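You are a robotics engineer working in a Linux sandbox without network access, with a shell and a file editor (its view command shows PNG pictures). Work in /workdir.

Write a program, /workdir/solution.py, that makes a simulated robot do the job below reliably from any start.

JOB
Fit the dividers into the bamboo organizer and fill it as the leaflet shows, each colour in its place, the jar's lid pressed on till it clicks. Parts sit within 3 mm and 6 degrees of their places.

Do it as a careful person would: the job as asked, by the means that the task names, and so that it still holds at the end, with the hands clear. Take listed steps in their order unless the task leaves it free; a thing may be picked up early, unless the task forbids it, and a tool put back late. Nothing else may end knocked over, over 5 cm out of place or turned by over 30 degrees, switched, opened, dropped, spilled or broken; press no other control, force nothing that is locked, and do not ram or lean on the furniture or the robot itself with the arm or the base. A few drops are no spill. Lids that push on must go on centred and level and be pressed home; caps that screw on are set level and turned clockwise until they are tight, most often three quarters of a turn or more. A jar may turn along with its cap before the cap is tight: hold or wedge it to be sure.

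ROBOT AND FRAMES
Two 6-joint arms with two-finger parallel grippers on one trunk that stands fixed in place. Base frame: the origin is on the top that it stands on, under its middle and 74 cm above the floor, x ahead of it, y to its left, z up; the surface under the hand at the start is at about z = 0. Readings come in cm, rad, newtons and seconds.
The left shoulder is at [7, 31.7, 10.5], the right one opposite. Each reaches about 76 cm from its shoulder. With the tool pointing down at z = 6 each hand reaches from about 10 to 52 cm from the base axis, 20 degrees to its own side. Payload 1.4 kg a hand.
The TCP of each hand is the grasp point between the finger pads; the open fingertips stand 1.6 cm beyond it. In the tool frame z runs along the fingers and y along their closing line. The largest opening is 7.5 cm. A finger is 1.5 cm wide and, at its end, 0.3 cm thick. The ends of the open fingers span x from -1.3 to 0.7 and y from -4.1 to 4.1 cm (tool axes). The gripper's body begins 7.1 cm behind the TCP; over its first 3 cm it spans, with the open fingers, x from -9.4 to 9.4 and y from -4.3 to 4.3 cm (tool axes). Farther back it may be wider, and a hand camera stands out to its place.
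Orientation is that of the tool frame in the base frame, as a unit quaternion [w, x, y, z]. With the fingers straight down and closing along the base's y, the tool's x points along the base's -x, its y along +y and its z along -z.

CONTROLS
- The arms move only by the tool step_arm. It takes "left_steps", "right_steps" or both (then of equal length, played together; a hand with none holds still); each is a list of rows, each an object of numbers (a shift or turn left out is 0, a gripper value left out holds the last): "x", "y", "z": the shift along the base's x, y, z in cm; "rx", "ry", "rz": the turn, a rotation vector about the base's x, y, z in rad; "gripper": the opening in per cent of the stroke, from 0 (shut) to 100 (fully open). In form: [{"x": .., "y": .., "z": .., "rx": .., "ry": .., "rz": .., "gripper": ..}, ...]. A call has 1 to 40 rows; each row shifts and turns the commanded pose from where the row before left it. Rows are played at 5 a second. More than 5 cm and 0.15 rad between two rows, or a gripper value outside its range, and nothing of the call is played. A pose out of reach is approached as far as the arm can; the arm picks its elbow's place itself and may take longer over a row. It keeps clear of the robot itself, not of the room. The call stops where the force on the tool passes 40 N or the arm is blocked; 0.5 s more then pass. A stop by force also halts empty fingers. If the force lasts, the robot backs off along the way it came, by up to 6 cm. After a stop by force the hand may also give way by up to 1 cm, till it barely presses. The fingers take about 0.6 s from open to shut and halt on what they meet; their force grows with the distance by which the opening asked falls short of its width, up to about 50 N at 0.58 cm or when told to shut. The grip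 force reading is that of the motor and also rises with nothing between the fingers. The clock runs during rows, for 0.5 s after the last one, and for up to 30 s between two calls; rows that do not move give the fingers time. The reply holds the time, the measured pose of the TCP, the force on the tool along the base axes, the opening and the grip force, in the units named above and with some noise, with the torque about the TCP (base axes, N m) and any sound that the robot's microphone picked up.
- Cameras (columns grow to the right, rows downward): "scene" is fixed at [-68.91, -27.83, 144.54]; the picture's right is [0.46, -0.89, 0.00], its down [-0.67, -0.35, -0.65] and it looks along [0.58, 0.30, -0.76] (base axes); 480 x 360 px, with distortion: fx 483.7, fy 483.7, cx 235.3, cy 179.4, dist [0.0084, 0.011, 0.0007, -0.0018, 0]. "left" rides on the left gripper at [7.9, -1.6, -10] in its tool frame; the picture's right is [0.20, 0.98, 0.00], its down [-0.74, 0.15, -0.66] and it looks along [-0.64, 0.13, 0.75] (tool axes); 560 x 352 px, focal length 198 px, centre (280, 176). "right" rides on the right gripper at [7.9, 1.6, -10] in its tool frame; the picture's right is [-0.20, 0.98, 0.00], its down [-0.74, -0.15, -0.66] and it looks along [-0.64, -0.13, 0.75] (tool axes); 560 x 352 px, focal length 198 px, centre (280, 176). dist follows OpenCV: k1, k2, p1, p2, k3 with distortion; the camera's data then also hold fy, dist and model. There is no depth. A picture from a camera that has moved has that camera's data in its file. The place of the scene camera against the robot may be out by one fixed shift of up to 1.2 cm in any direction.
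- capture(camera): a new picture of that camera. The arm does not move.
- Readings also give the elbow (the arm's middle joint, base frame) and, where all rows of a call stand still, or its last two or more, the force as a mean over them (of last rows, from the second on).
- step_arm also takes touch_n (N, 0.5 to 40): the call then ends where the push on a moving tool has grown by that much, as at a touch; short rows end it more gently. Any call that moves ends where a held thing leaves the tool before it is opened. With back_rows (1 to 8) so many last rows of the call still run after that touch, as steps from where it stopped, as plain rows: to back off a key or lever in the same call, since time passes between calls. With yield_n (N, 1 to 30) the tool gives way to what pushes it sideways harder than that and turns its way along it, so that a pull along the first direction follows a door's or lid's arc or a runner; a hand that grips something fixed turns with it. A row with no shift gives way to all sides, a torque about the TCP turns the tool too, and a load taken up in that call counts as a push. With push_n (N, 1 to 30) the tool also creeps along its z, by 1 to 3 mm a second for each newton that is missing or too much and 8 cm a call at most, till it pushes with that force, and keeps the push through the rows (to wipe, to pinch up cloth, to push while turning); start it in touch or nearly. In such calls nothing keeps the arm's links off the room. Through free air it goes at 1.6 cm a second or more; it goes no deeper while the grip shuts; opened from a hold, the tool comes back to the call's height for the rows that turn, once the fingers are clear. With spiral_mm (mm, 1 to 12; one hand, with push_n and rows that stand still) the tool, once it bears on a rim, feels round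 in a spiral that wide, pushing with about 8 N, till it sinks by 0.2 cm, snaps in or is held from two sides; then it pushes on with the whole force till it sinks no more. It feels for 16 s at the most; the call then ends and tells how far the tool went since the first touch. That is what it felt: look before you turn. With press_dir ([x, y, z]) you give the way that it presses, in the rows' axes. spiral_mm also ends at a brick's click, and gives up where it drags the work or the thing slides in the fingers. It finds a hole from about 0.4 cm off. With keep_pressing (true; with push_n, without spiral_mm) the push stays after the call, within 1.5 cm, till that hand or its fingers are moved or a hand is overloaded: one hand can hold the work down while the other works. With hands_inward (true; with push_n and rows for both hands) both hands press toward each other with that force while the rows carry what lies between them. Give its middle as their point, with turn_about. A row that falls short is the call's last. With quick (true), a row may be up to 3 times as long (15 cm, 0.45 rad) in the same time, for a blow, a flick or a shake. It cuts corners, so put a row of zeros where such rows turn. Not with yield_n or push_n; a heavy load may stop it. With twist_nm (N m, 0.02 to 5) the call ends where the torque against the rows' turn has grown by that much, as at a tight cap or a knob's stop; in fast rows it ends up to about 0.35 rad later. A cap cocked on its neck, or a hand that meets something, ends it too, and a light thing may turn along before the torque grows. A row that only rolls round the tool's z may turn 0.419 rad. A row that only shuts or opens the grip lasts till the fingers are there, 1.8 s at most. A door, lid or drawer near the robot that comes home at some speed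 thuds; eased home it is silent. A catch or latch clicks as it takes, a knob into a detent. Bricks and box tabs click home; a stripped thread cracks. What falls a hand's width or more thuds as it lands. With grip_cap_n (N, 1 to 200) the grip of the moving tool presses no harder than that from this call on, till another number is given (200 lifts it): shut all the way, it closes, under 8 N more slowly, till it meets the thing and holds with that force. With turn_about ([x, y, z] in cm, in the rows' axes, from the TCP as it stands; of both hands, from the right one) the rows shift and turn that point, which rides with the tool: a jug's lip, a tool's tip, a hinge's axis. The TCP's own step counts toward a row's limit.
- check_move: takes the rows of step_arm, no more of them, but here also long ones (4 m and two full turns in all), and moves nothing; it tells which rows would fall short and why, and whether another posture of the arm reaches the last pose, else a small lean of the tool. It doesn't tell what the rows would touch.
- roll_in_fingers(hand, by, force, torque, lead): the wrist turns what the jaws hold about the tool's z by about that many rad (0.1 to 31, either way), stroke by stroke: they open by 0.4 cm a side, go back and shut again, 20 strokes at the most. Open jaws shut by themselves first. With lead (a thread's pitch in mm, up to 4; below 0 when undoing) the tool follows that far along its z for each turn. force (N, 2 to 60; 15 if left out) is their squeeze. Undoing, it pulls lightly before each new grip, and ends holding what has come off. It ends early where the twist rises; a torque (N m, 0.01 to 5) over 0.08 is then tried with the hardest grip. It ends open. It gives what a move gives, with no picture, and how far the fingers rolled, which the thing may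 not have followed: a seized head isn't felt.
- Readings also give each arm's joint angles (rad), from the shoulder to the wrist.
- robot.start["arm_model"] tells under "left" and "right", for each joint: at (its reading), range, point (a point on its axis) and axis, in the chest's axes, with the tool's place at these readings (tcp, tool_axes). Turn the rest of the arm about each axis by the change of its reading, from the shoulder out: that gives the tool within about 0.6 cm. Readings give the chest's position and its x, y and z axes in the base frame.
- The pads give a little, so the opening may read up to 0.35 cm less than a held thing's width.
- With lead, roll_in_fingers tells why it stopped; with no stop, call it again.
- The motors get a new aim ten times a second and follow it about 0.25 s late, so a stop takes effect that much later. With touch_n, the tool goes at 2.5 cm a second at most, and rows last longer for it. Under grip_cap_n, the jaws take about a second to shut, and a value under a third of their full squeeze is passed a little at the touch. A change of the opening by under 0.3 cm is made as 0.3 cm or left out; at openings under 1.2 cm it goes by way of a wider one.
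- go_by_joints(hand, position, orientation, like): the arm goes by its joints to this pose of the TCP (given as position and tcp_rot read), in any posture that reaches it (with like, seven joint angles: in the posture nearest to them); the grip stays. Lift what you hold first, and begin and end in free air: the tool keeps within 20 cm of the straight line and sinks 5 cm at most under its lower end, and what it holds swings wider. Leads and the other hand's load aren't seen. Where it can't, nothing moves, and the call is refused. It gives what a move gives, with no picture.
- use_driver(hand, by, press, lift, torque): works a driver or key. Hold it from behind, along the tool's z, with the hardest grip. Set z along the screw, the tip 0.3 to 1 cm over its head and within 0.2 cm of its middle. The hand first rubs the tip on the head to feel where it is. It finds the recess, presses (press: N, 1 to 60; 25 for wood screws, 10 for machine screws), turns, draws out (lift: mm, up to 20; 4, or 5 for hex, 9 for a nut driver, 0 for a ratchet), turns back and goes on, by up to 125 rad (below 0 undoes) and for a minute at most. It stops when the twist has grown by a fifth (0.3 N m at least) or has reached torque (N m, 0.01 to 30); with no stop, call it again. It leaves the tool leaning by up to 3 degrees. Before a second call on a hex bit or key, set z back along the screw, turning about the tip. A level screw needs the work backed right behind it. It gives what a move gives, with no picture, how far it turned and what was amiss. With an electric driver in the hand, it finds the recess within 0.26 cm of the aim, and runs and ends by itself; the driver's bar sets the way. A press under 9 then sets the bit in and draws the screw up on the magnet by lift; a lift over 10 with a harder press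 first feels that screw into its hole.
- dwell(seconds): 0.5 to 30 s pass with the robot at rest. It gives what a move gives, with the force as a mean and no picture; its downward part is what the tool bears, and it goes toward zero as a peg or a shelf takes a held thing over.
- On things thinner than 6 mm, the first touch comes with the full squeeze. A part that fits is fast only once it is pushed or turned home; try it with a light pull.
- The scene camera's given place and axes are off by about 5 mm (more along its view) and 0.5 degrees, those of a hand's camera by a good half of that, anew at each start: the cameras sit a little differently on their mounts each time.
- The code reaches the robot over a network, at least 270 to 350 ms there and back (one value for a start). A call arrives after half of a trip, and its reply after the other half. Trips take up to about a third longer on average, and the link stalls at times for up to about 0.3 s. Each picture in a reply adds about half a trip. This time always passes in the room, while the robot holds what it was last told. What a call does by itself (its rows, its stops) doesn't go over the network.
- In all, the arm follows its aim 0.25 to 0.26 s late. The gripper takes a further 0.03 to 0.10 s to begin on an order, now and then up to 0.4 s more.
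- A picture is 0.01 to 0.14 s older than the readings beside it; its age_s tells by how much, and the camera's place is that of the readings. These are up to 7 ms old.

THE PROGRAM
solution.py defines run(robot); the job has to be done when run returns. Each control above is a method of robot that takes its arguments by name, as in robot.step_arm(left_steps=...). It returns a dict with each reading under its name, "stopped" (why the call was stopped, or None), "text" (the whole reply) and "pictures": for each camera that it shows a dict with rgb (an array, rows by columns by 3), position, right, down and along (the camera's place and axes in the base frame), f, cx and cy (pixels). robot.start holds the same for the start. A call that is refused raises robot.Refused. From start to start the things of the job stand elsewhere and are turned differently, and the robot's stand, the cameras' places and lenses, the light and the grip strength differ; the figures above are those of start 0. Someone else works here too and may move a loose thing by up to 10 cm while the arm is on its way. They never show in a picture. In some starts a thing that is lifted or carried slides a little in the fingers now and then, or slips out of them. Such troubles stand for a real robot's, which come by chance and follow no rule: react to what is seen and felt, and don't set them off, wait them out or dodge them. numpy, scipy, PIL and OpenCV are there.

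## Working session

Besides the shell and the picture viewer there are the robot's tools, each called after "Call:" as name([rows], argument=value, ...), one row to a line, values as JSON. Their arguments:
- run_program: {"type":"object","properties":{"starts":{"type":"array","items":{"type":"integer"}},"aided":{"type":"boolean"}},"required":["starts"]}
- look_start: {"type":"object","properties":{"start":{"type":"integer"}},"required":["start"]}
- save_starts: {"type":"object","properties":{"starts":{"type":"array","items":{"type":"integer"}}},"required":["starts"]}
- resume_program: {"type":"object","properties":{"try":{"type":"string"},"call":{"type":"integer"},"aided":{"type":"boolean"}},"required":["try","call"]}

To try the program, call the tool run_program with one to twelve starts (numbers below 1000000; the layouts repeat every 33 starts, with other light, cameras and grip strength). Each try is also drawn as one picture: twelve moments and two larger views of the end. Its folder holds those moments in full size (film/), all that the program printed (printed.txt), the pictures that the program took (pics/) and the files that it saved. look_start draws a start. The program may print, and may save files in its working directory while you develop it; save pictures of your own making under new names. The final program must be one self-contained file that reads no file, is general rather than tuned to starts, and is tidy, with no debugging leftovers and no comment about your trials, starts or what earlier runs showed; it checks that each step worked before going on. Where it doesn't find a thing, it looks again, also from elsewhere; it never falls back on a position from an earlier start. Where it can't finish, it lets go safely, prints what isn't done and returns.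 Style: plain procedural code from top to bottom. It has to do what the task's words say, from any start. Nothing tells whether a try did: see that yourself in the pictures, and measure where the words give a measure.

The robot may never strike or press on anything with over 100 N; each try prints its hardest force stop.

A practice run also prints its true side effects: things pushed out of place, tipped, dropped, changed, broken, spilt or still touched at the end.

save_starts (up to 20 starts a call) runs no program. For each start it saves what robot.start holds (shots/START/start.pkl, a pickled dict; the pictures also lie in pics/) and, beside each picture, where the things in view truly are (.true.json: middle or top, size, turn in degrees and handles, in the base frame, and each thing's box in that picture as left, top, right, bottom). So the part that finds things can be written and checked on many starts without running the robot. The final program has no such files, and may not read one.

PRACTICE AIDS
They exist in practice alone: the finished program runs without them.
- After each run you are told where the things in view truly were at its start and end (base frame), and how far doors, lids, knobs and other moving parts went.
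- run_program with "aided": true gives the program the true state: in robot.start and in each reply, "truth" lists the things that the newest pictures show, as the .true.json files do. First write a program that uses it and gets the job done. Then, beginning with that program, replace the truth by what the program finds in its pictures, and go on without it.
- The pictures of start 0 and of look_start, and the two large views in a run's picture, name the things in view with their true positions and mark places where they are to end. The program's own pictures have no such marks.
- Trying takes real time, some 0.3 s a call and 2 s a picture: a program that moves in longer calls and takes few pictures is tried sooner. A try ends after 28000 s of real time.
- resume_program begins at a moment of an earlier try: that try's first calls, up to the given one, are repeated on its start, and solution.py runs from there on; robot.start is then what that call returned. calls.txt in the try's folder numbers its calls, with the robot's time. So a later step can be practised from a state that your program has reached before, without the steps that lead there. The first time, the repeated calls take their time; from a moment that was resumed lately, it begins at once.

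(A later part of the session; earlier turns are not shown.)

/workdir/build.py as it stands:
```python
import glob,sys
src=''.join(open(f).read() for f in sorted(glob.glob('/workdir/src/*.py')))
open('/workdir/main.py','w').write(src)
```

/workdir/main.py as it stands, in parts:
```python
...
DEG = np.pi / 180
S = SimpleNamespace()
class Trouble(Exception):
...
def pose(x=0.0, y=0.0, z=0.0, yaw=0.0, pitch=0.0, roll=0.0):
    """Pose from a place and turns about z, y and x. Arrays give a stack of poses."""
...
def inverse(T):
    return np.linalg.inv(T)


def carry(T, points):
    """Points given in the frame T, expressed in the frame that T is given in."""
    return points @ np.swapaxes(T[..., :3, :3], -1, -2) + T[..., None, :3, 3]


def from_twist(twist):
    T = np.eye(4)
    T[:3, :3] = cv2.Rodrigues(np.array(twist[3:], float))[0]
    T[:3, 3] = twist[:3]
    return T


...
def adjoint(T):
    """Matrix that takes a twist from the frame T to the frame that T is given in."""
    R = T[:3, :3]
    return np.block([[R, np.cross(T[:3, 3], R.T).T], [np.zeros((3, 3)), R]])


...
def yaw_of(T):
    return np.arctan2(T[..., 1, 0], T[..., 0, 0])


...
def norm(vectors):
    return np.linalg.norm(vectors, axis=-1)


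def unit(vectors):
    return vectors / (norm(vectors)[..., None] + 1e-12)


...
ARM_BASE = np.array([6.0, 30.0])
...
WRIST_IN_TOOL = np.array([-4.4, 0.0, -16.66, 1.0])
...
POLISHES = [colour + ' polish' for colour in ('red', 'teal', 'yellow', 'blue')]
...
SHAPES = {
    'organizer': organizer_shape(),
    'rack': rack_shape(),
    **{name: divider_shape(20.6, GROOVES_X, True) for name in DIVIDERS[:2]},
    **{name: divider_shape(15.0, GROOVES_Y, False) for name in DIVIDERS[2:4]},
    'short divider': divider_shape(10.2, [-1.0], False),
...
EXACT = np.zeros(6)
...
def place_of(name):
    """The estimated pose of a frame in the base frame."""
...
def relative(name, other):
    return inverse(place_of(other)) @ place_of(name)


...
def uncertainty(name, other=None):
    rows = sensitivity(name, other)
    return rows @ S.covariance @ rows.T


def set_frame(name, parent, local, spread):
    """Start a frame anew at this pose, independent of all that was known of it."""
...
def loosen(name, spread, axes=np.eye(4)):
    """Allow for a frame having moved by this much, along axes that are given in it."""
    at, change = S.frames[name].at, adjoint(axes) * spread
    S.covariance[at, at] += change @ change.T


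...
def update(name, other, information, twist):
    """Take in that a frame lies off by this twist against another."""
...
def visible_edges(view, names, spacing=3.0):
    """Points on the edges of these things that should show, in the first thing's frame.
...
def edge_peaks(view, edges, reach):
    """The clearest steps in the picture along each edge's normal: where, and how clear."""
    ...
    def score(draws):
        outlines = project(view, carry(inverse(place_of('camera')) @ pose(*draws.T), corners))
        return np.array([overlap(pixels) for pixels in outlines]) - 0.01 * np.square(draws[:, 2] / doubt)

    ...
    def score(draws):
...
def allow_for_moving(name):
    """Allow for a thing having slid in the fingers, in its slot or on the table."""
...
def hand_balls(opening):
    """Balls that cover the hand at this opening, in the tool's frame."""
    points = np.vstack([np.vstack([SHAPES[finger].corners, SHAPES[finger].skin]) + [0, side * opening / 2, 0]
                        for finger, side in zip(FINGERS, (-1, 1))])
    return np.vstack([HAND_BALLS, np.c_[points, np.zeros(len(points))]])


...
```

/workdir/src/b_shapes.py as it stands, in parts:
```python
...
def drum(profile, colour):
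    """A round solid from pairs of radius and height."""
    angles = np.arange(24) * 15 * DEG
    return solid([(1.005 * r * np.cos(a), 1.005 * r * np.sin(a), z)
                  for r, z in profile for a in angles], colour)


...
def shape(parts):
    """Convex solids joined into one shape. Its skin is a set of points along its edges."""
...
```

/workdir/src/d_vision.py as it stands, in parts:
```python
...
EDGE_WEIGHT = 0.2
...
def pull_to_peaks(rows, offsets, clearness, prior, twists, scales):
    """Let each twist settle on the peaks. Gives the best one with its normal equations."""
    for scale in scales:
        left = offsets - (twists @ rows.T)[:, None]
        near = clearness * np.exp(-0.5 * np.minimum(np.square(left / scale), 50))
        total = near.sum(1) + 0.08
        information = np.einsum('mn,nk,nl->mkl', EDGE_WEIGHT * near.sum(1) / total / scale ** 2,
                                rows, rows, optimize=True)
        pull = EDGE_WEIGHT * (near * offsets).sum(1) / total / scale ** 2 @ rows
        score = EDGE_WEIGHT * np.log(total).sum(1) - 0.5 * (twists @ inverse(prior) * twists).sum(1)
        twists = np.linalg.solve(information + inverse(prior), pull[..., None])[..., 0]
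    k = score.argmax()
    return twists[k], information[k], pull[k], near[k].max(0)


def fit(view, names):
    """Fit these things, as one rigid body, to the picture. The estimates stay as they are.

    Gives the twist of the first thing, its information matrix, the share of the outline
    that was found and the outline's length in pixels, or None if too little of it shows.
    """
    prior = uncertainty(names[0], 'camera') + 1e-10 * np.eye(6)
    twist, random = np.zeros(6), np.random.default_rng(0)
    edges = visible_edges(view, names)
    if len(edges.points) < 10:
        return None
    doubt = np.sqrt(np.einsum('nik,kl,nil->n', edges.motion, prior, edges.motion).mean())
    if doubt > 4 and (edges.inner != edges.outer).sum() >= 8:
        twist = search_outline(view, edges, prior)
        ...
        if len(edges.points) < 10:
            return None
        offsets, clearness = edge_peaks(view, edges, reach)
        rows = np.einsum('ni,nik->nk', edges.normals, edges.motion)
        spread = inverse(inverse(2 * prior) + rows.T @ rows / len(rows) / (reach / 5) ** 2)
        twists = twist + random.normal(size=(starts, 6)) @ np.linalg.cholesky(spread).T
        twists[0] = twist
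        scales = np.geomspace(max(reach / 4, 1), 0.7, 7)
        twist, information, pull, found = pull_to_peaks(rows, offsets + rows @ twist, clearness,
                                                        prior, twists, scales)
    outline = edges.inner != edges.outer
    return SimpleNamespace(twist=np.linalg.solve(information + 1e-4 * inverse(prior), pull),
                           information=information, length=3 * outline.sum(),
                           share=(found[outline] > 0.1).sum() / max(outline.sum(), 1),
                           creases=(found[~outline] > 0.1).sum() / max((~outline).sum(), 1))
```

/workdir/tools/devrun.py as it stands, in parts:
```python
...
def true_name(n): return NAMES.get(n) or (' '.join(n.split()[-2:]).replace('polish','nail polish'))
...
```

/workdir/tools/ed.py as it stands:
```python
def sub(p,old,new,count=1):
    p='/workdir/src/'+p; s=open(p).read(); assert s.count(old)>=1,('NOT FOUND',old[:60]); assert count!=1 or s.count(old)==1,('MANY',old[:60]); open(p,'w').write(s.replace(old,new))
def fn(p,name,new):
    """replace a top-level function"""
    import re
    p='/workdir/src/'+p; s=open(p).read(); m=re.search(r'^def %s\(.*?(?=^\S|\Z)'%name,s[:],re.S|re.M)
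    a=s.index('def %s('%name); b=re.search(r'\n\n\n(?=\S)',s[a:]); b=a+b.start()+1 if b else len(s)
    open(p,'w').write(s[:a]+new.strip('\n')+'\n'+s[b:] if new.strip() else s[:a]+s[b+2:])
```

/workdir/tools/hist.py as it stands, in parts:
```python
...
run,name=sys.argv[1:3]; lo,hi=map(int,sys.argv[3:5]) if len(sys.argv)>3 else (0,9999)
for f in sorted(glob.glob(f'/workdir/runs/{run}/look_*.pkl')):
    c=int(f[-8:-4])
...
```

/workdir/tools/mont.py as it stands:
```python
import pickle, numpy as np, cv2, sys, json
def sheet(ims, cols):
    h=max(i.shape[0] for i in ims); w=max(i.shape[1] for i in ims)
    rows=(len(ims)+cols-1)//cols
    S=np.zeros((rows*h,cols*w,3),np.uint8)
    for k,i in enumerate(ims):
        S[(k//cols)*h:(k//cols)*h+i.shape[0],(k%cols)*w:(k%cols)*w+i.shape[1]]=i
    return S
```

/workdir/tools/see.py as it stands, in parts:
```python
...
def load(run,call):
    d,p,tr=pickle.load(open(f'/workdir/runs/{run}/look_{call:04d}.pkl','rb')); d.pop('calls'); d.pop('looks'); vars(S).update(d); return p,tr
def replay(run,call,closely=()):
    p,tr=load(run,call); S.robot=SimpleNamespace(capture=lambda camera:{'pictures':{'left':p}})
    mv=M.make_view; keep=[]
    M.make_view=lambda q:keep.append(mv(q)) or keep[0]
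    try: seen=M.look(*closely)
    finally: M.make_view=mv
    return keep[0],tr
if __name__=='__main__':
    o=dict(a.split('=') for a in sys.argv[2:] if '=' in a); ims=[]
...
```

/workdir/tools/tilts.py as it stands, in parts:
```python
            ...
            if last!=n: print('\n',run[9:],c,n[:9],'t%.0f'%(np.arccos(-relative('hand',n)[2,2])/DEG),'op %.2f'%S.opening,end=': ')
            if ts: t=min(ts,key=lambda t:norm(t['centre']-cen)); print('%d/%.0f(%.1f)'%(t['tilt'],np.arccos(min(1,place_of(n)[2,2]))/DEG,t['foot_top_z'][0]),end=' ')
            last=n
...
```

Call:
run_program(starts=[0])

```text
start 0: the program ran to its end; ended at 168 s after 501 calls; force stops 0; side effects: none; picture: runs/020_start0/film.png
truly, at the start (base frame, cm): bamboo organizer middle [37.6, 23.8, 2.3], turned -140.0 degrees; long divider middle [54.5, 43.6, 2.5], turned -116.0 degrees; long divider middle [51.4, 45.1, 2.5], turned -116.0 degrees; cross divider middle [48.4, 46.6, 2.5], turned -116.0 degrees; cross divider middle [45.3, 48.2, 2.5], turned -116.0 degrees; short divider middle [42.3, 49.7, 2.5], turned -116.0 degrees; red nail polish middle [23.8, 16.1, 4.0], turned -125.0 degrees; teal nail polish middle [16.8, 20.5, 4.0], turned -149.0 degrees; yellow nail polish middle [16.3, 12.1, 4.0], turned -99.0 degrees; blue nail polish middle [5.7, 14.2, 4.0], turned -109.0 degrees; lipstick stand middle [34.3, -2.1, 2.7], turned -130.0 degrees; pink lipstick middle [30.7, 9.7, 3.6], turned -105.0 degrees; orange lipstick middle [33.2, 4.3, 3.6], turned -163.0 degrees; purple lipstick middle [24.0, 9.4, 3.6], turned -108.0 degrees; cotton swab jar middle [14.4, -2.9, 3.5], turned -101.0 degrees; jar lid middle [25.6, -10.8, 0.7], turned -157.0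 degrees
truly, at the end (base frame, cm): bamboo organizer middle [37.6, 23.8, 2.3], turned -140.0 degrees; long divider middle [54.5, 43.6, 2.5], turned -116.0 degrees; long divider middle [51.4, 45.1, 2.5], turned -116.0 degrees; cross divider middle [48.4, 46.6, 2.5], turned -116.0 degrees; cross divider middle [45.3, 48.2, 2.5], turned -116.0 degrees; short divider middle [42.3, 49.7, 2.5], turned -116.0 degrees; red nail polish middle [23.8, 16.1, 4.0], turned -125.0 degrees; teal nail polish middle [16.8, 20.5, 4.0], turned -149.0 degrees; yellow nail polish middle [16.3, 12.1, 4.0], turned -99.0 degrees; blue nail polish middle [5.7, 14.2, 4.0], turned -109.0 degrees; lipstick stand middle [34.3, -2.1, 2.7], turned -130.0 degrees; pink lipstick middle [30.7, 9.7, 3.6], turned -105.0 degrees; orange lipstick middle [33.2, 4.3, 3.6], turned -163.0 degrees; purple lipstick middle [24.0, 9.4, 3.6], turned -108.0 degrees; cotton swab jar middle [14.4, -2.9, 3.5], turned -101.0 degrees; jar lid middle [25.6, -10.8, 0.7], turned -157.0 degrees
```

```bash
cd /workdir/tools; export OMP_NUM_THREADS=1 OPENBLAS_NUM_THREADS=1; python3 - <<'E'
from lab import *
import re,collections
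out=pickle.load(open('../runs/020_start0/probe.pkl','rb'))
c=collections.Counter(re.sub(r'[-\d.]+','#',t)[:260] for T,q,t in out)
for k,v in c.most_common(12): print(v,repr(k))
E
```

```text
424 'every row is in reach'
25 "left hand would fall short: row # (row #: the arm would meet the robot's body; short by # cm and # rad; no clear posture reaches the last pose from here; it does with the tool turned by [#, #, #] rad about the base axes)"
15 "left hand would fall short: row #, # (row #: the arm would meet the robot's body; short by # cm and # rad; no clear posture reaches the last pose from here)"
14 "left hand would fall short: row # (row #: the arm would meet the robot's body; short by # cm and # rad; no clear posture reaches the last pose from here)"
10 "left hand would fall short: row #, # (row #: the arm would meet the robot's body; short by # cm and # rad; no clear posture reaches the last pose from here; it does with the tool turned by [#, #, #] rad about the base axes)"
4 "left hand would fall short: row #, #, # (row #: the arm would meet the robot's body; short by # cm and # rad; no clear posture reaches the last pose from here)"
3 "left hand would fall short: row #, #, # (row #: the arm would meet the robot's body; short by # cm and # rad; another posture of the arm reaches the last pose)"
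2 "left hand would fall short: row #, #, #, # (row #: the arm would meet the robot's body; short by # cm and # rad; no clear posture reaches the last pose from here)"
1 "left hand would fall short: row # (row #: the arm would meet the robot's body; short by # cm and # rad; another posture of the arm reaches the last pose)"
1 "left hand would fall short: row #, #, # (row #: the arm would meet the robot's body; short by # cm and # rad; no clear posture reaches the last pose from here; it does with the tool turned by [#, #, #] rad about the base axes)"
1 "left hand would fall short: row #, # (row #: the arm would meet the robot's body; short by # cm and # rad; another posture of the arm reaches the last pose)"
```

```bash
cd /workdir/tools; export OMP_NUM_THREADS=1 OPENBLAS_NUM_THREADS=1; cat > probe_fit.py <<'E'
from lab import *
import re
out=pickle.load(open('../runs/020_start0/probe.pkl','rb'))
T=np.array([o[0] for o in out]); Q=np.array([o[1] for o in out]); bad=np.array(['every' not in o[2] for o in out])
B=hand_balls(4); P=carry(T,B[:,:3])
db=(norm(P[...,:2]-ARM_BASE)-B[:,3]); dt=(norm(P[...,:2])-B[:,3])
im=np.full((700,1400,3),255,np.uint8)
W=(T@WRIST_IN_TOOL)[:,:3]
for k in range(len(T)):
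    c=(0,0,255) if bad[k] else (0,160,0)
    cv2.circle(im,(int(20+db[k].min()*25),int(680-dt[k].min()*20)),3,c,-1)
    cv2.circle(im,(int(720+norm(W[k,:2]-ARM_BASE)*18),int(680-W[k,2]*20)),3,c,-1)
cv2.imwrite('../v/a.png',im)
for k in np.flatnonzero(bad)[np.argsort(-db[bad].min(1))][:25]:
    print(T[k,:3,3],'db %.1f(%d) dt %.1f(%d)'%(db[k].min(),db[k].argmin(),dt[k].min(),dt[k].argmin()),(Q[k]/DEG).round(),re.search('short by [\d.]+',out[k][2])[0])
E
python3 probe_fit.py
```

```text
[-3.82  7.34 13.78] db 19.8(28) dt 4.4(131) [123.  -2. 103.  78.  91. -63.] short by 0.6
[ 1.23  9.15 11.13] db 17.0(10) dt 4.1(131) [127.   7. 110.  82. 110. -45.] short by 3.6
[ 4.24 12.68 10.09] db 13.8(10) dt 6.9(6) [129.   9. 119.  84. 116. -34.] short by 0.9
[ 5.35 11.71  1.73] db 12.0(4) dt 8.3(131) [131.  -6. 148.  48. 118. -70.] short by 1.9
[ 6.57 13.92  3.  ] db 11.2(131) dt 10.6(28) [ 71. -16. 141.  57.  87.  61.] short by 0.7
[ 3.89 14.95 10.78] db 10.6(28) dt 10.6(131) [140.  -7. 129.  82. 116. -45.] short by 1.9
[-1.99 10.63  7.31] db 10.3(12) dt 7.7(25) [126. -29. 140.  47. 118.  50.] short by 0.5
[ 9.1  15.01  3.95] db 10.3(131) dt 11.9(10) [ 40. -10. 142.  61.  69.  56.] short by 1.1
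[ 1.9  15.59  6.06] db 10.0(193) dt 10.7(80) [ 78. -21. 139.  67.  79.  65.] short by 2.5
[ 5.6  15.23  4.02] db 9.8(86) dt 10.7(7) [118. -21. 144.  61.  99. -68.] short by 0.4
[ 6.39 15.42  3.16] db 9.7(131) dt 11.7(5) [ 78. -22. 143.  57.  93.  53.] short by 1.5
[ 8.59 15.53  6.96] db 9.7(3) dt 9.2(10) [ 86. -26. 136.  74. 110. 101.] short by 0.8
[ 4.64 15.51  2.62] db 9.6(131) dt 11.2(5) [ 81. -22. 145.  57.  91.  61.] short by 3.0
[ 1.57 18.85  1.67] db 9.4(119) dt 9.1(1) [ 79.   5. 139.  62.  74.  28.] short by 1.9
[ 3.24 14.64  4.86] db 9.3(6) dt 11.0(10) [ 51. -12. 147.  61.  59.  60.] short by 0.6
[ 6.21 16.67  2.9 ] db 8.9(131) dt 13.8(10) [ 44.   1. 143.  62.  66.  40.] short by 1.2
[ 0.75 13.77  8.93] db 8.3(10) dt 4.4(12) [104. -12. 124.  69.  90.  15.] short by 0.4
[11.11 18.44  4.34] db 7.9(10) dt 7.9(12) [ 90. -16. 140.  64.  98. -42.] short by 0.7
[ 1.4  17.27  3.47] db 7.8(4) dt 14.6(131) [151. -23. 150.  61. 108. -66.] short by 0.8
[12.71 19.5   2.72] db 7.5(166) dt 10.2(10) [ 58. -32. 148.  65. 105.  95.] short by 1.9
[12.41 21.57  8.35] db 7.4(131) dt 18.8(10) [ 18. -15. 134.  79.  77.  33.] short by 0.5
[ 9.63 18.85  1.7 ] db 7.4(10) dt 8.0(12) [100. -14. 146.  58.  99. -41.] short by 2.1
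[15.01 35.85  8.25] db 6.9(28) dt 26.8(12) [ 22.  -1. 138.  81. 114. -28.] short by 1.7
[ 5.12 17.81  6.82] db 6.9(11) dt 12.1(129) [ 82. -36. 141.  74.  66. -88.] short by 1.9
[12.07 17.9   5.35] db 6.7(10) dt 9.5(12) [ 79. -15. 136.  65.  94. -34.] short by 0.7/workdir/tools/probe_fit.py:15: SyntaxWarning: invalid escape sequence '\d'
  print(T[k,:3,3],'db %.1f(%d) dt %.1f(%d)'%(db[k].min(),db[k].argmin(),dt[k].min(),dt[k].argmin()),(Q[k]/DEG).round(),re.search('short by [\d.]+',out[k][2])[0])
```

View /workdir/v/a.png

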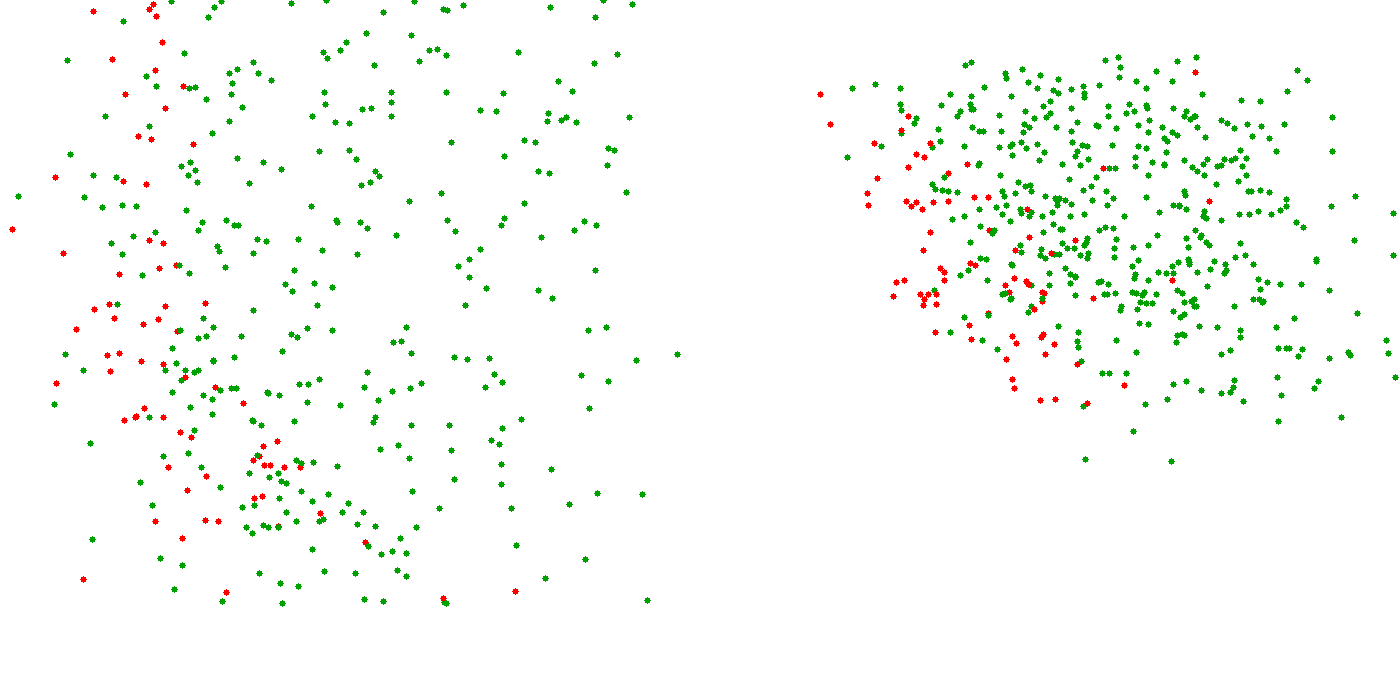

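```bash
cd /workdir/tools; export OMP_NUM_THREADS=1 OPENBLAS_NUM_THREADS=1; cat > probe_fit.py <<'E'
from lab import *
import re
from scipy.optimize import differential_evolution as de
out=[o for o in pickle.load(open('../runs/020_start0/probe.pkl','rb')) if 'another posture' not in o[2]]
T=np.array([o[0] for o in out]); Q=np.array([o[1] for o in out]); bad=np.array(['every' not in o[2] for o in out])
def seg(P,a,b):
    d=b-a; s=((P-a)@d/(d@d)).clip(0,1); return norm(P-a-s[...,None]*d)
def gap(p):
    x0,z0,x1,z1,r0,r1=p[:6]; s=np.linspace(0,1,6)
    L=np.c_[x0+(x1-x0)*s,0*s,z0+(z1-z0)*s]; R=r0+(r1-r0)*s; P=carry(T,L)
    g1=seg(P,np.array([6,30,0.]),np.array([6,30,p[6]]))-p[7]
    g2=seg(P,np.array([p[8],0,p[9]]),np.array([p[12],30,p[13]]))-p[10]
    g3=norm(P[...,:2])-p[11]
    return (np.minimum(np.minimum(g1,g2),g3)-R).min(1)
def loss(p): return np.logaddexp(0,np.where(bad,1,-1)*gap(p)*2).sum()
r=de(loss,[(-3,3),(-8,2),(-8,4),(-25,-8),(0,0.01),(-3,6),(1,35),(3,16),(-6,8),(0,25),(2,14),(3,14),(-4,8),(0,20)],maxiter=150,popsize=10,seed=0,tol=1e-3)
g=gap(r.x); print(r.x,r.fun,'missed',np.sort(g[bad&(g>0)]),'false',np.sort(g[~bad&(g<0)]))
E
time python3 probe_fit.py
```

```text
[ -3.    -4.5    3.85 -10.04   0.01  -1.89   8.14  13.2    4.29   0.     5.85   8.9    8.     7.35] 58.77032996024363 missed [0.01 0.05 0.09 0.22 0.23 0.52 1.02 1.3  1.67 1.71 1.88 2.01] false [-1.53 -1.4  -1.21 -0.85 -0.8  -0.48 -0.31 -0.26 -0.24 -0.23]
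real	0m11.968s
user	0m11.656s
sys	0m0.086s
```

View /workdir/start0/pics/000_scene.png

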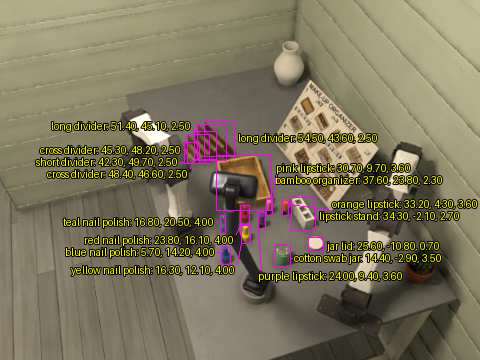

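```bash
cd /workdir/tools; export OMP_NUM_THREADS=1 OPENBLAS_NUM_THREADS=1; cat > prof.py <<'E'
from see import *
import re
M.TRACE=lambda *a:None
pat=sys.argv[1]; rec=[]
for run in ['018_start1','018_start11','018_start6','018_start9','014_start0']:
    L=open(f'../runs/{run}/log.txt').read().split('\n'); looks=sorted(int(f[-8:-4]) for f in glob.glob(f'../runs/{run}/look_*')); done=set()
    for l in L:
        m=re.match(r' *(\d+) closed (.*?) [\d.]+ ',l)
        if not m or not re.search(pat,m[2]) or m[2] in done: continue
        n=m[2]; done.add(n)
        for c in [k for k in looks if k<int(m[1])][-2:]:
            v,tr=replay(run,c,[n]); e=visible_edges(v,[n],1.5); o,cl=edge_peaks(v,e,2.5)
            dist=carry(relative(n,'camera'),e.points)[:,2]; eye=relative('camera',n)[:3,3]
            for p,a,b,d,i,ou in zip(e.points,o[0],cl[0],dist,e.inner,e.outer):
                if b>0.25: rec.append((p[2],norm(p[:2]),a*d/v.focal,unit(p[:2])@unit(eye[:2]),i!=ou))
rec=np.array(rec); side=abs(rec[:,3])<0.3
for z in np.arange(0,8.1,0.4):
    s=side&(abs(rec[:,0]-z)<0.2)&(rec[:,4]>0)
    if s.sum()>3: print('z %.1f r %.2f off %.3f sd %.3f n %d'%(z,np.median(rec[s,1]),np.median(rec[s,2]),rec[s,2].std(),s.sum()))
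for z in np.unique(rec[~side,0].round(1)):
    for f in (1,-1):
        s=(f*rec[:,3]>0.6)&(abs(rec[:,0]-z)<0.05)
        if s.sum()>20: print('ring z %.1f'%z,'near' if f>0 else 'far','r %.2f off %.3f n %d'%(np.median(rec[s,1]),np.median(rec[s,2]),s.sum()))
E
python3 prof.py polish; python3 prof.py lipstick
```

```text
z 0.0 r 1.62 off -0.088 sd 0.078 n 201
z 0.4 r 1.63 off -0.083 sd 0.086 n 141
z 0.8 r 1.63 off -0.061 sd 0.088 n 142
z 1.2 r 1.63 off -0.048 sd 0.080 n 144
z 1.6 r 1.63 off -0.007 sd 0.077 n 137
z 2.0 r 1.63 off 0.015 sd 0.082 n 149
z 2.4 r 1.63 off 0.025 sd 0.074 n 138
z 2.8 r 1.62 off 0.059 sd 0.059 n 452
z 3.2 r 1.62 off 0.047 sd 0.079 n 22
z 4.8 r 0.79 off 0.122 sd 0.056 n 159
z 5.2 r 0.79 off 0.102 sd 0.053 n 217
z 5.6 r 0.79 off 0.067 sd 0.050 n 215
z 6.0 r 0.79 off 0.050 sd 0.051 n 224
z 6.4 r 0.79 off 0.042 sd 0.047 n 220
z 6.8 r 0.79 off 0.031 sd 0.047 n 217
z 7.2 r 0.79 off 0.023 sd 0.040 n 224
z 7.6 r 0.79 off 0.002 sd 0.047 n 219
z 8.0 r 0.79 off -0.007 sd 0.047 n 272
ring z 0.0 near r 1.62 off -0.068 n 807
ring z 4.3 near r 0.85 off -0.052 n 742
ring z 8.0 near r 0.79 off -0.005 n 530
ring z 8.0 far r 0.79 off 0.013 n 485
z 0.0 r 0.99 off -0.052 sd 0.027 n 118
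z 0.4 r 0.99 off -0.057 sd 0.033 n 108
z 0.8 r 0.99 off -0.057 sd 0.037 n 112
z 1.2 r 0.99 off -0.066 sd 0.038 n 111
z 1.6 r 0.99 off -0.046 sd 0.038 n 90
z 2.0 r 0.99 off -0.012 sd 0.064 n 74
z 2.4 r 0.99 off -0.081 sd 0.074 n 229
z 2.8 r 0.99 off -0.001 sd 0.050 n 154
z 3.2 r 0.99 off 0.030 sd 0.046 n 149
z 3.6 r 0.99 off 0.030 sd 0.047 n 154
z 4.0 r 0.99 off 0.030 sd 0.048 n 155
z 4.4 r 0.99 off 0.027 sd 0.048 n 153
z 4.8 r 0.99 off 0.028 sd 0.042 n 148
z 5.2 r 0.99 off 0.021 sd 0.037 n 158
z 5.6 r 0.99 off 0.014 sd 0.037 n 154
z 6.0 r 0.99 off 0.012 sd 0.036 n 154
z 6.4 r 0.99 off 0.003 sd 0.036 n 151
z 6.8 r 0.99 off 0.005 sd 0.028 n 152
z 7.2 r 0.99 off -0.010 sd 0.033 n 228
ring z 0.0 near r 0.99 off -0.068 n 385
ring z 2.4 near r 0.99 off -0.004 n 834
ring z 7.2 near r 0.99 off 0.002 n 489
ring z 7.2 far r 0.99 off -0.015 n 469
```

```bash
cd /workdir/tools; export OMP_NUM_THREADS=1 OPENBLAS_NUM_THREADS=1; python3 - <<'E'
from see import *
ims=[]
for run,c in [('018_start1',274),('018_start1',338),('018_start1',402),('018_start1',449),('018_start11',269),('018_start6',367)]:
    p,tr=load(run,c); T=relative(S.held,'camera'); q=p['f']*carry(T,np.array([0,0,3.]))[0]; q=(q[:2]/q[2]*p['f']+[280,176]).astype(int)
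    ims.append(cv2.resize(p['rgb'][q[1]-45:q[1]+55,q[0]-32:q[0]+32,::-1],None,fx=5,fy=5,interpolation=cv2.INTER_CUBIC))
cv2.imwrite('../v/a.png',sheet(ims,6))
E
```

```text
(no output)
```

View /workdir/v/a.png

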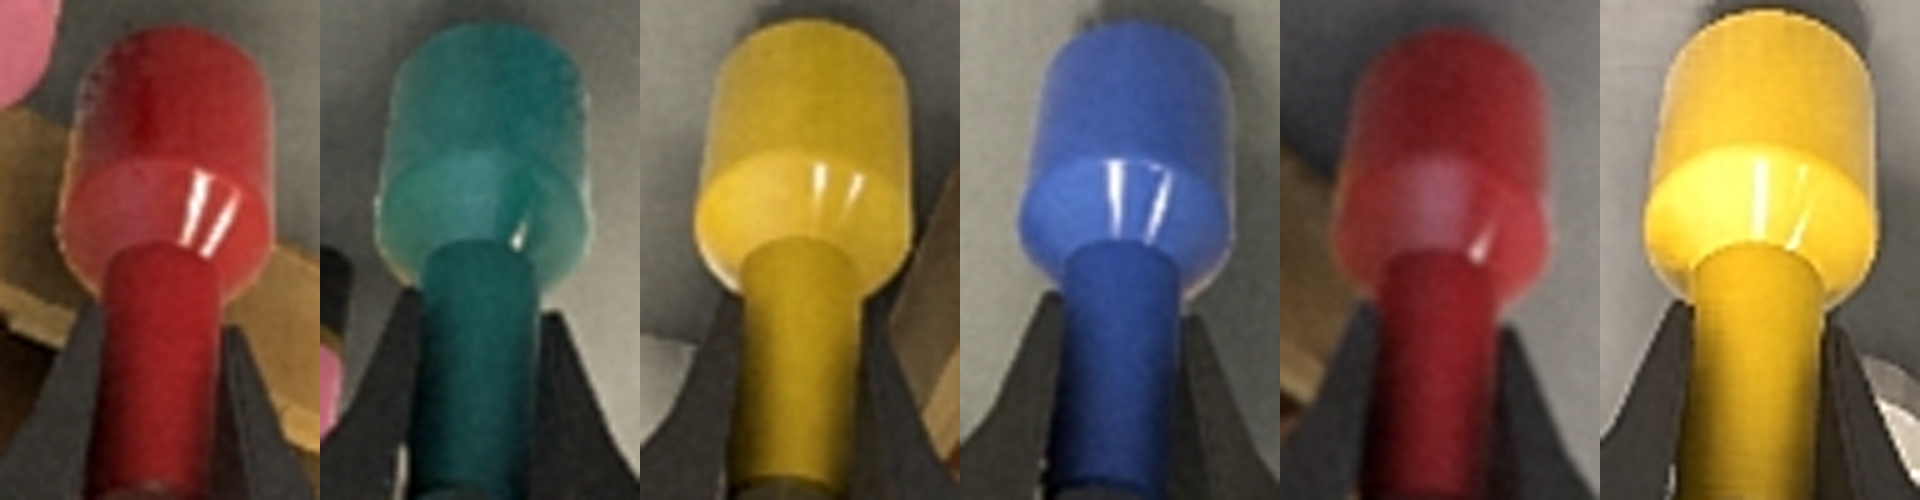

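```bash
cd /workdir/tools; export OMP_NUM_THREADS=1 OPENBLAS_NUM_THREADS=1; python3 - <<'E'
from ed import *
fn('b_shapes.py','polish_shape','''
def polish_shape(colour):
    return shape([drum([(1.51, 0), (1.67, 3.05), (0.85, 4.35)], colour),
                  drum([(0.91, 4.35), (0.78, 8)], colour)])
''')
fn('b_shapes.py','lipstick_shape','''
def lipstick_shape(colour):
    return shape([drum([(0.94, 0), (0.94, 2.4)], 'black'),
                  drum([(1.0, 2.4), (1.0, 7.2)], colour)])
''')
E
cd ..; python3 build.py; cd tools; python3 prof.py polish;  python3 prof.py lipstick | awk 'NR%2==0 || /ring/'; python3 prof.py jar | awk 'NR%2==0 || /ring/'; python3 prof.py lid
```

```text
z 0.0 r 1.51 off 0.016 sd 0.076 n 140
z 0.4 r 1.54 off 0.004 sd 0.085 n 108
z 0.8 r 1.56 off -0.012 sd 0.080 n 115
z 1.2 r 1.58 off -0.014 sd 0.079 n 115
z 1.6 r 1.60 off -0.016 sd 0.076 n 112
z 2.0 r 1.62 off 0.007 sd 0.087 n 119
z 2.4 r 1.64 off -0.006 sd 0.076 n 119
z 2.8 r 1.67 off -0.013 sd 0.062 n 124
z 3.2 r 1.67 off 0.009 sd 0.052 n 375
z 4.4 r 0.91 off -0.023 sd 0.050 n 17
z 4.8 r 0.90 off 0.024 sd 0.063 n 192
z 5.2 r 0.88 off 0.022 sd 0.054 n 219
z 5.6 r 0.87 off -0.008 sd 0.050 n 219
z 6.0 r 0.86 off -0.013 sd 0.048 n 224
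z 6.4 r 0.84 off -0.004 sd 0.046 n 224
z 6.8 r 0.83 off -0.001 sd 0.042 n 221
z 7.2 r 0.81 off 0.001 sd 0.040 n 219
z 7.6 r 0.80 off -0.002 sd 0.045 n 225
z 8.0 r 0.78 off -0.001 sd 0.048 n 271
ring z 0.0 near r 1.51 off 0.028 n 746
ring z 3.0 near r 1.67 off -0.062 n 752
ring z 3.1 near r 1.67 off -0.066 n 75
ring z 4.3 near r 0.91 off 0.095 n 48
ring z 8.0 near r 0.78 off -0.007 n 518
ring z 8.0 far r 0.78 off 0.019 n 486
z 0.4 r 0.94 off -0.003 sd 0.031 n 111
z 1.2 r 0.94 off -0.018 sd 0.038 n 116
z 2.0 r 0.94 off 0.033 sd 0.056 n 45
z 2.8 r 1.00 off -0.014 sd 0.052 n 155
z 3.6 r 1.00 off 0.019 sd 0.044 n 154
z 4.4 r 1.00 off 0.018 sd 0.044 n 151
z 5.2 r 1.00 off 0.011 sd 0.035 n 154
z 6.0 r 1.00 off 0.002 sd 0.036 n 152
z 6.8 r 1.00 off -0.005 sd 0.029 n 153
ring z -0.0 near r 0.94 off -0.026 n 359
ring z 2.4 near r 1.00 off -0.015 n 423
ring z 7.2 near r 1.00 off -0.004 n 483
ring z 7.2 far r 1.00 off -0.018 n 457
z 0.4 r 2.51 off 0.044 sd 0.026 n 16
z 1.2 r 2.51 off 0.038 sd 0.015 n 15
z 2.0 r 2.51 off 0.035 sd 0.009 n 18
z 2.8 r 2.51 off 0.031 sd 0.008 n 18
z 3.6 r 2.51 off 0.034 sd 0.009 n 19
z 4.4 r 2.51 off 0.026 sd 0.025 n 21
z 5.2 r 2.51 off 0.020 sd 0.036 n 20
z 6.0 r 2.51 off 0.018 sd 0.013 n 22
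z 6.8 r 2.27 off 0.003 sd 0.040 n 118
ring z -0.0 near r 2.50 off -0.030 n 327
ring z 6.3 near r 2.28 off 0.001 n 531
ring z 7.0 near r 2.27 off -0.002 n 417
ring z 7.0 far r 2.27 off -0.004 n 345
z 0.0 r 2.60 off 0.023 sd 0.079 n 24
z 0.4 r 2.61 off 0.002 sd 0.076 n 19
z 0.8 r 2.61 off 0.006 sd 0.044 n 18
z 1.2 r 2.60 off -0.003 sd 0.033 n 197
ring z -0.0 near r 2.60 off -0.052 n 420
ring z 1.4 near r 2.60 off 0.021 n 451
ring z 1.4 far r 2.60 off 0.020 n 377
```

```bash
cd /workdir/tools; export OMP_NUM_THREADS=1 OPENBLAS_NUM_THREADS=1; python3 - <<'E'
from ed import *
sub('d_vision.py','''    return twists[k], information[k], pull[k], near[k].max(0)
''','''    return twists[k], information[k], pull[k], near[k].max(0), score[k] + 1.5 * EDGE_WEIGHT * len(rows)
''')
sub('d_vision.py','''        twist, information, pull, found = pull_to_peaks(rows, offsets + rows @ twist, clearness,
                                                        prior, twists, scales)''','''        twist, information, pull, found, score = pull_to_peaks(rows, offsets + rows @ twist, clearness,
                                                               prior, twists, scales)''')
sub('d_vision.py','''information=information, length=3 * outline.sum(),''','''information=information, length=3 * outline.sum(), score=score,
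                           surprise=twist @ np.linalg.solve(prior, twist),''')
sub('d_vision.py','''    Gives the twist of the first thing, its information matrix, the share of the outline
    that was found and the outline's length in pixels, or None if too little of it shows.
''','''    Gives the twist of the first thing, its information matrix, how unlikely it was, the
    evidence for it, the shares of the outline and of the creases that were found and the
    outline's length in pixels. Gives None if too little shows.
''')
E
cd ..; python3 build.py; cd tools; cat > inhand.py <<'E'
"""inhand.py run from to regex: tight / wide / swept fits of the held part against the true tilt"""
from see import *
import re
from devrun import true_name
M.TRACE=lambda *a:None
def est(n,r):
    T=place_of(n)@from_twist(np.linalg.solve(r.information+inverse(uncertainty(n,'camera')+1e-10*np.eye(6)),r.information@r.twist)); return np.arccos(min(1,T[2,2]))/DEG
def show(n,r): return '%4.1f s%4.1f %.2f'%(est(n,r),r.score,r.share) if r else 'none'
run,lo,hi,pat=sys.argv[1],int(sys.argv[2]),int(sys.argv[3]),sys.argv[4]
for f in sorted(glob.glob(f'/workdir/runs/{run}/look_*')):
    c=int(f[-8:-4])
    if not lo<=c<=hi: continue
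    p,tr=load(run,c); n=S.held
    if not(n and re.search(pat,n) and S.frames[n].parent=='hand'): continue
    fo=M.follow; M.follow=lambda v,k:None if k==n else fo(v,k); v,tr=replay(run,c); M.follow=fo
    cen=(place_of(n)@pose(z=SHAPES[n].half[2]))[:3,3]; ts=[t for t in tr if t['name']==true_name(n)]
    if not ts: continue
    t=min(ts,key=lambda t:norm(t['centre']-cen)); out=[show(n,fit(v,[n]))]; allow_for_moving(n); out.append(show(n,fit(v,[n])))
    if len(sys.argv)>5:
        start=S.frames[n].local; res=[]
        for a in np.arange(-48,49,8)*DEG:
            set_frame(n,'hand',pose(z=.7,pitch=a)@pose(z=-.7)@start,EXACT); loosen(n,[.4,.02,.4,.004,.06,.004],relative('hand',n)); r=fit(v,[n])
            if r: res.append((r.score,show(n,r)))
        out+=[s for _,s in sorted(res)[::-1][:3]]
    print(c,n[:8],'true',t['tilt'],' | '.join(out))
E
python3 inhand.py 018_start5 270 470 polish; python3 inhand.py 018_start15 140 200 divider sweep;  python3 inhand.py 018_start2 110 170 divider sweep; python3 inhand.py 018_start6 248 258 divider sweep
```

```text
277 red poli true 0  0.7 s 6.2 0.92 |  3.8 s 7.0 1.00
279 red poli true 1  1.0 s10.0 0.94 |  5.8 s13.2 0.95
281 red poli true 4  0.3 s10.1 0.95 |  8.4 s12.6 0.95
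283 red poli true 4  0.9 s11.0 0.97 |  9.4 s13.2 0.94
291 red poli true 5  0.2 s 2.7 0.83 |  6.3 s 5.0 0.95
311 teal pol true 0  0.6 s 9.3 0.89 |  3.6 s11.5 0.93
313 teal pol true 9  2.8 s 3.7 0.71 | 15.5 s 9.7 0.90
316 teal pol true 6  1.2 s 6.0 0.78 | 12.9 s 9.0 0.90
319 teal pol true 6  1.0 s 7.0 0.83 | 12.3 s10.4 0.97
333 teal pol true 11  1.3 s 0.5 0.79 |  9.4 s 4.2 0.71
354 yellow p true 0  1.8 s13.6 0.98 |  2.6 s14.5 0.97
356 yellow p true 1  2.6 s 5.8 0.80 |  3.0 s14.0 0.92
358 yellow p true 1  2.8 s 6.5 0.83 |  2.9 s13.0 0.81
362 yellow p true 0  1.7 s 7.4 0.85 |  2.1 s12.7 0.81
373 yellow p true 1  0.8 s 1.3 0.64 |  1.3 s 4.7 0.67
395 blue pol true 0  1.1 s10.1 0.90 |  4.3 s11.6 0.88
397 blue pol true 1  3.0 s 4.6 0.72 |  4.2 s12.0 0.91
399 blue pol true 1  1.6 s 4.2 0.71 |  2.3 s11.1 0.78
400 blue pol true 1  1.5 s 4.6 0.71 |  2.5 s11.5 0.80
410 blue pol true 1  0.0 s 2.5 0.94 |  1.1 s 4.3 0.94
415 blue pol true 0  0.0 s 2.1 0.92 | 12.6 s 2.6 0.80
424 blue pol true 1  0.7 s 1.6 0.85 |  0.7 s 2.8 1.00
445 blue pol true 1  2.0 s 2.0 0.71 | 16.2 s 1.0 0.83
446 blue pol true 1  6.1 s 3.2 1.00 |  5.1 s 5.3 1.00
453 blue pol true 7  1.3 s 2.1 0.85 |  6.3 s 1.9 0.64
460 blue pol true 6  0.5 s 2.5 0.95 |  8.1 s 4.0 1.00
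142 second l true 2  3.4 s16.1 0.81 | 10.8 s-13.0 0.31 |  3.0 s16.4 0.82 |  3.4 s13.4 0.81 |  4.1 s 6.5 0.83
144 second l true 2  3.7 s16.2 0.76 | 11.6 s-4.3 0.52 |  3.9 s16.6 0.77 |  4.2 s13.8 0.76 |  4.5 s 6.0 0.78
160 second l true 12 12.9 s18.4 0.86 | 13.8 s15.6 0.83 | 13.7 s18.8 0.86 | 12.8 s18.6 0.84 | 14.6 s13.5 0.86
162 second l true 1  0.9 s22.8 0.99 |  1.8 s23.4 0.99 |  1.4 s22.7 0.99 |  2.1 s20.7 1.00 |  0.4 s19.8 0.99
164 second l true 1  2.5 s22.7 0.97 |  2.9 s22.4 0.96 |  2.4 s22.7 0.97 |  1.5 s20.0 0.97 |  3.4 s19.9 0.94
168 second l true 2  3.2 s21.9 0.90 |  3.3 s22.1 0.93 |  3.3 s22.0 0.91 |  4.3 s19.7 0.91 |  2.4 s19.5 0.91
183 second l true 12 22.1 s-18.8 0.26 | 24.2 s-14.1 0.30 | 12.1 s14.7 0.81 |  9.9 s-4.3 0.86 | 22.4 s-4.4 0.33
185 second l true 14 25.3 s-20.8 0.24 | 22.4 s-17.9 0.28 | 13.7 s13.5 0.72 | 12.9 s12.6 0.79 | 12.6 s 6.6 0.78
187 second l true 14 26.6 s-20.1 0.24 | 24.7 s-16.4 0.34 | 13.6 s13.4 0.72 | 13.8 s11.3 0.73 | 13.3 s 7.3 0.81
189 second l true 14 23.5 s-22.5 0.27 | 28.4 s-13.5 0.40 | 13.7 s15.9 0.80 | 13.4 s15.0 0.80 | 12.8 s 5.8 0.81
191 second l true 14 26.4 s-18.5 0.26 | 27.2 s-16.6 0.31 | 13.8 s15.5 0.79 | 13.5 s13.1 0.73 | 12.7 s 7.2 0.76
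193 second l true 14 26.0 s-19.9 0.24 | 25.4 s-21.6 0.20 | 13.8 s14.5 0.71 | 13.6 s13.0 0.72 | 12.7 s 6.2 0.75
195 second l true 14 25.9 s-20.7 0.25 | 27.5 s-17.3 0.32 | 13.7 s13.9 0.73 | 12.8 s13.2 0.76 | 11.8 s 6.3 0.82
197 second l true 14 24.6 s-23.3 0.23 | 24.8 s-19.5 0.30 | 13.7 s13.8 0.76 | 12.9 s13.4 0.76 | 13.2 s 6.2 0.78
199 second l true 14 28.1 s-20.7 0.35 | 21.9 s-17.5 0.27 | 13.8 s16.3 0.80 | 13.0 s14.0 0.77 | 12.7 s 8.0 0.79
111 first lo true 1  0.8 s25.5 0.92 |  3.4 s12.6 0.93 |  0.6 s16.2 0.94 |  0.6 s 2.7 0.92 |  4.5 s 0.2 0.55
113 first lo true 2  2.8 s25.5 0.92 |  2.3 s 9.1 0.92 |  3.2 s23.3 0.94 |  3.0 s16.5 0.95 |  3.8 s 2.7 0.93
116 first lo true 3  3.3 s25.7 0.90 |  2.4 s 4.2 0.83 |  3.2 s23.7 0.92 |  3.5 s16.6 0.95 |  3.6 s 2.2 0.93
134 first lo true 12 12.1 s15.0 0.77 | 12.1 s15.1 0.75 | 12.1 s30.9 0.91 | 12.0 s29.5 0.90 | 12.2 s26.0 0.91
136 first lo true 1  0.5 s24.3 0.91 |  0.3 s27.4 0.90 |  0.4 s27.3 0.91 |  0.3 s24.9 0.90 |  0.4 s24.3 0.91
139 first lo true 3  3.2 s25.5 0.92 |  3.3 s26.3 0.92 |  3.3 s25.8 0.92 |  3.2 s23.5 0.92 |  3.4 s23.2 0.91
142 first lo true 3  3.1 s25.5 0.87 |  3.2 s26.0 0.88 |  3.1 s25.8 0.90 |  3.2 s22.9 0.91 |  3.1 s22.7 0.87
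162 first lo true 12 12.1 s20.4 0.85 | 12.1 s20.1 0.85 | 12.2 s20.4 0.84 | 12.2 s19.2 0.85 | 12.2 s16.1 0.84
164 first lo true 0  0.4 s21.5 0.91 |  0.4 s23.3 0.92 |  0.4 s22.7 0.92 |  0.4 s19.7 0.91 |  0.4 s19.6 0.91
167 first lo true 3  2.9 s22.2 0.93 |  3.1 s22.7 0.91 |  3.1 s22.5 0.92 |  3.1 s19.8 0.91 |  3.0 s19.8 0.93
169 first lo true 3  3.0 s21.8 0.92 |  3.1 s22.7 0.92 |  3.0 s22.2 0.91 |  3.0 s19.7 0.91 |  3.0 s19.6 0.92
251 short di true 12  5.8 s 8.1 0.59 |  9.1 s11.0 1.00 | 13.2 s11.1 1.00 | 10.1 s10.8 0.94 | 18.8 s 9.5 0.92
253 short di true 5  0.7 s 8.8 0.62 |  3.6 s10.1 1.00 |  5.4 s 9.5 1.00 |  2.5 s 8.6 1.00 |  8.7 s 6.6 0.83
255 short di true 1  5.6 s 6.7 0.64 |  2.1 s 9.7 0.92 |  0.2 s 8.8 0.75 |  4.3 s 8.6 0.91 |  4.2 s 5.9 0.65
257 short di true 1  6.1 s 8.7 0.57 |  2.2 s11.1 1.00 |  0.7 s10.8 1.00 |  4.0 s 9.7 1.00 |  4.2 s 6.8 0.73
```

```bash
cd /workdir/tools; export OMP_NUM_THREADS=1 OPENBLAS_NUM_THREADS=1; cat > shapeopt.py <<'E'
from see import *
import re
from devrun import true_name
M.TRACE=lambda *a:None
cases=[]
for run in ['018_start1','018_start11','018_start5','018_start9','018_start19','018_start6','018_start15']:
    last=None;k=0
    for f in sorted(glob.glob(f'/workdir/runs/{run}/look_*')):
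        c=int(f[-8:-4]); p,tr=load(run,c); n=S.held
        if n!=last: k=0
        last=n
        if n and 'polish' in n and S.frames[n].parent=='hand':
            k+=1; t=[t for t in tr if t['name']==true_name(n)]
            if t and t[0]['tilt']<=1 and t[0]['foot_top_z'][0]>1.8 and k<=2 and (run[-2:] in('t5','19') or (len(cases)+k)%2):
                v,_=replay(run,c); v.likely=v.likely; cases.append((n,v,copy.deepcopy({a:b for a,b in vars(S).items() if a!='robot'})))
print(len(cases))
def total(p,free=False):
    for n in POLISHES:
        c=n.split()[0]; SHAPES[n]=shape([drum([(p[0]-p[7],0),(p[0],p[7]),(p[1],p[2]),(p[3],p[4])],c),drum([(p[5],p[4]),(p[6],8)],c)]) if p[7] else shape([drum([(p[0],0),(p[1],p[2]),(p[3],p[4])],c),drum([(p[5],p[4]),(p[6],8)],c)])
    out=[]
    for n,v,st in cases:
        vars(S).update(copy.deepcopy(st)); T=place_of(n); U=pose(*T[:3,3],yaw_of(T))@pose(z=6)@pose(z=-6)
        set_frame(n,'hand',inverse(place_of('hand'))@U,EXACT); loosen(n,[.15,.05,.15,.005,.1 if free else .005,.005],relative('hand',n)); r=fit(v,[n])
        H=relative('hand',n); tw=adjoint(inverse(H))@np.linalg.solve(r.information+inverse(uncertainty(n,'camera')+1e-10*np.eye(6)),r.information@r.twist)
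        out.append((r.score/r.length*200,tw[4]/DEG,np.arccos(-H[2,2])/DEG,tw[0],tw[2]))
    return np.array(out)
if __name__=='__main__':
    p=np.array([1.6,1.65,3.05,.85,4.35,.91,.78,0]); best=total(p)[:,0].mean()
    for step in (1,.5):
        for k,d in enumerate([.05,.05,.12,.08,.12,.04,.03,.2]):
            for s in (1,-1):
                while True:
                    q=p.copy(); q[k]+=s*d*step
                    if q[7]<0: break
                    sc=total(q)[:,0].mean()
                    if sc>best: best,p=sc,q
                    else: break
        print(p,best,flush=True)
    o=total(p,True); print(o[:,1].round(),o[:,2].round(),o[:,1].mean(),o[:,1].std())
E
time python3 shapeopt.py
```

```text
40
[1.6  1.65 3.17 0.85 4.47 0.87 0.75 0.  ] 15.405393430131557
[1.6  1.65 3.17 0.81 4.47 0.87 0.75 0.  ] 15.66051481161091
[-0.  0. -1.  1. -1.  0.  0.  1. -1.  1.  0. -0.  1.  1. -2.  1. -1. -2.  0. -0. -1.  0.  0.  1.  1. -0. -0.  1. -1. -0.  0.  0. -0.  0.  1.  0. -0.  1.  0.  2.] [16. 16. 16. 14. 16. 16. 16. 15. 16. 15. 16. 16. 16. 15. 40. 39. 40. 32. 31. 31. 30. 15. 16. 15. 16. 15. 40. 39. 32. 32. 24. 23. 16. 15. 16. 16. 16. 16. 16. 17.] 0.03266131573571933 0.8202866660857426
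real	0m38.340s
user	0m35.862s
sys	0m2.213s
```

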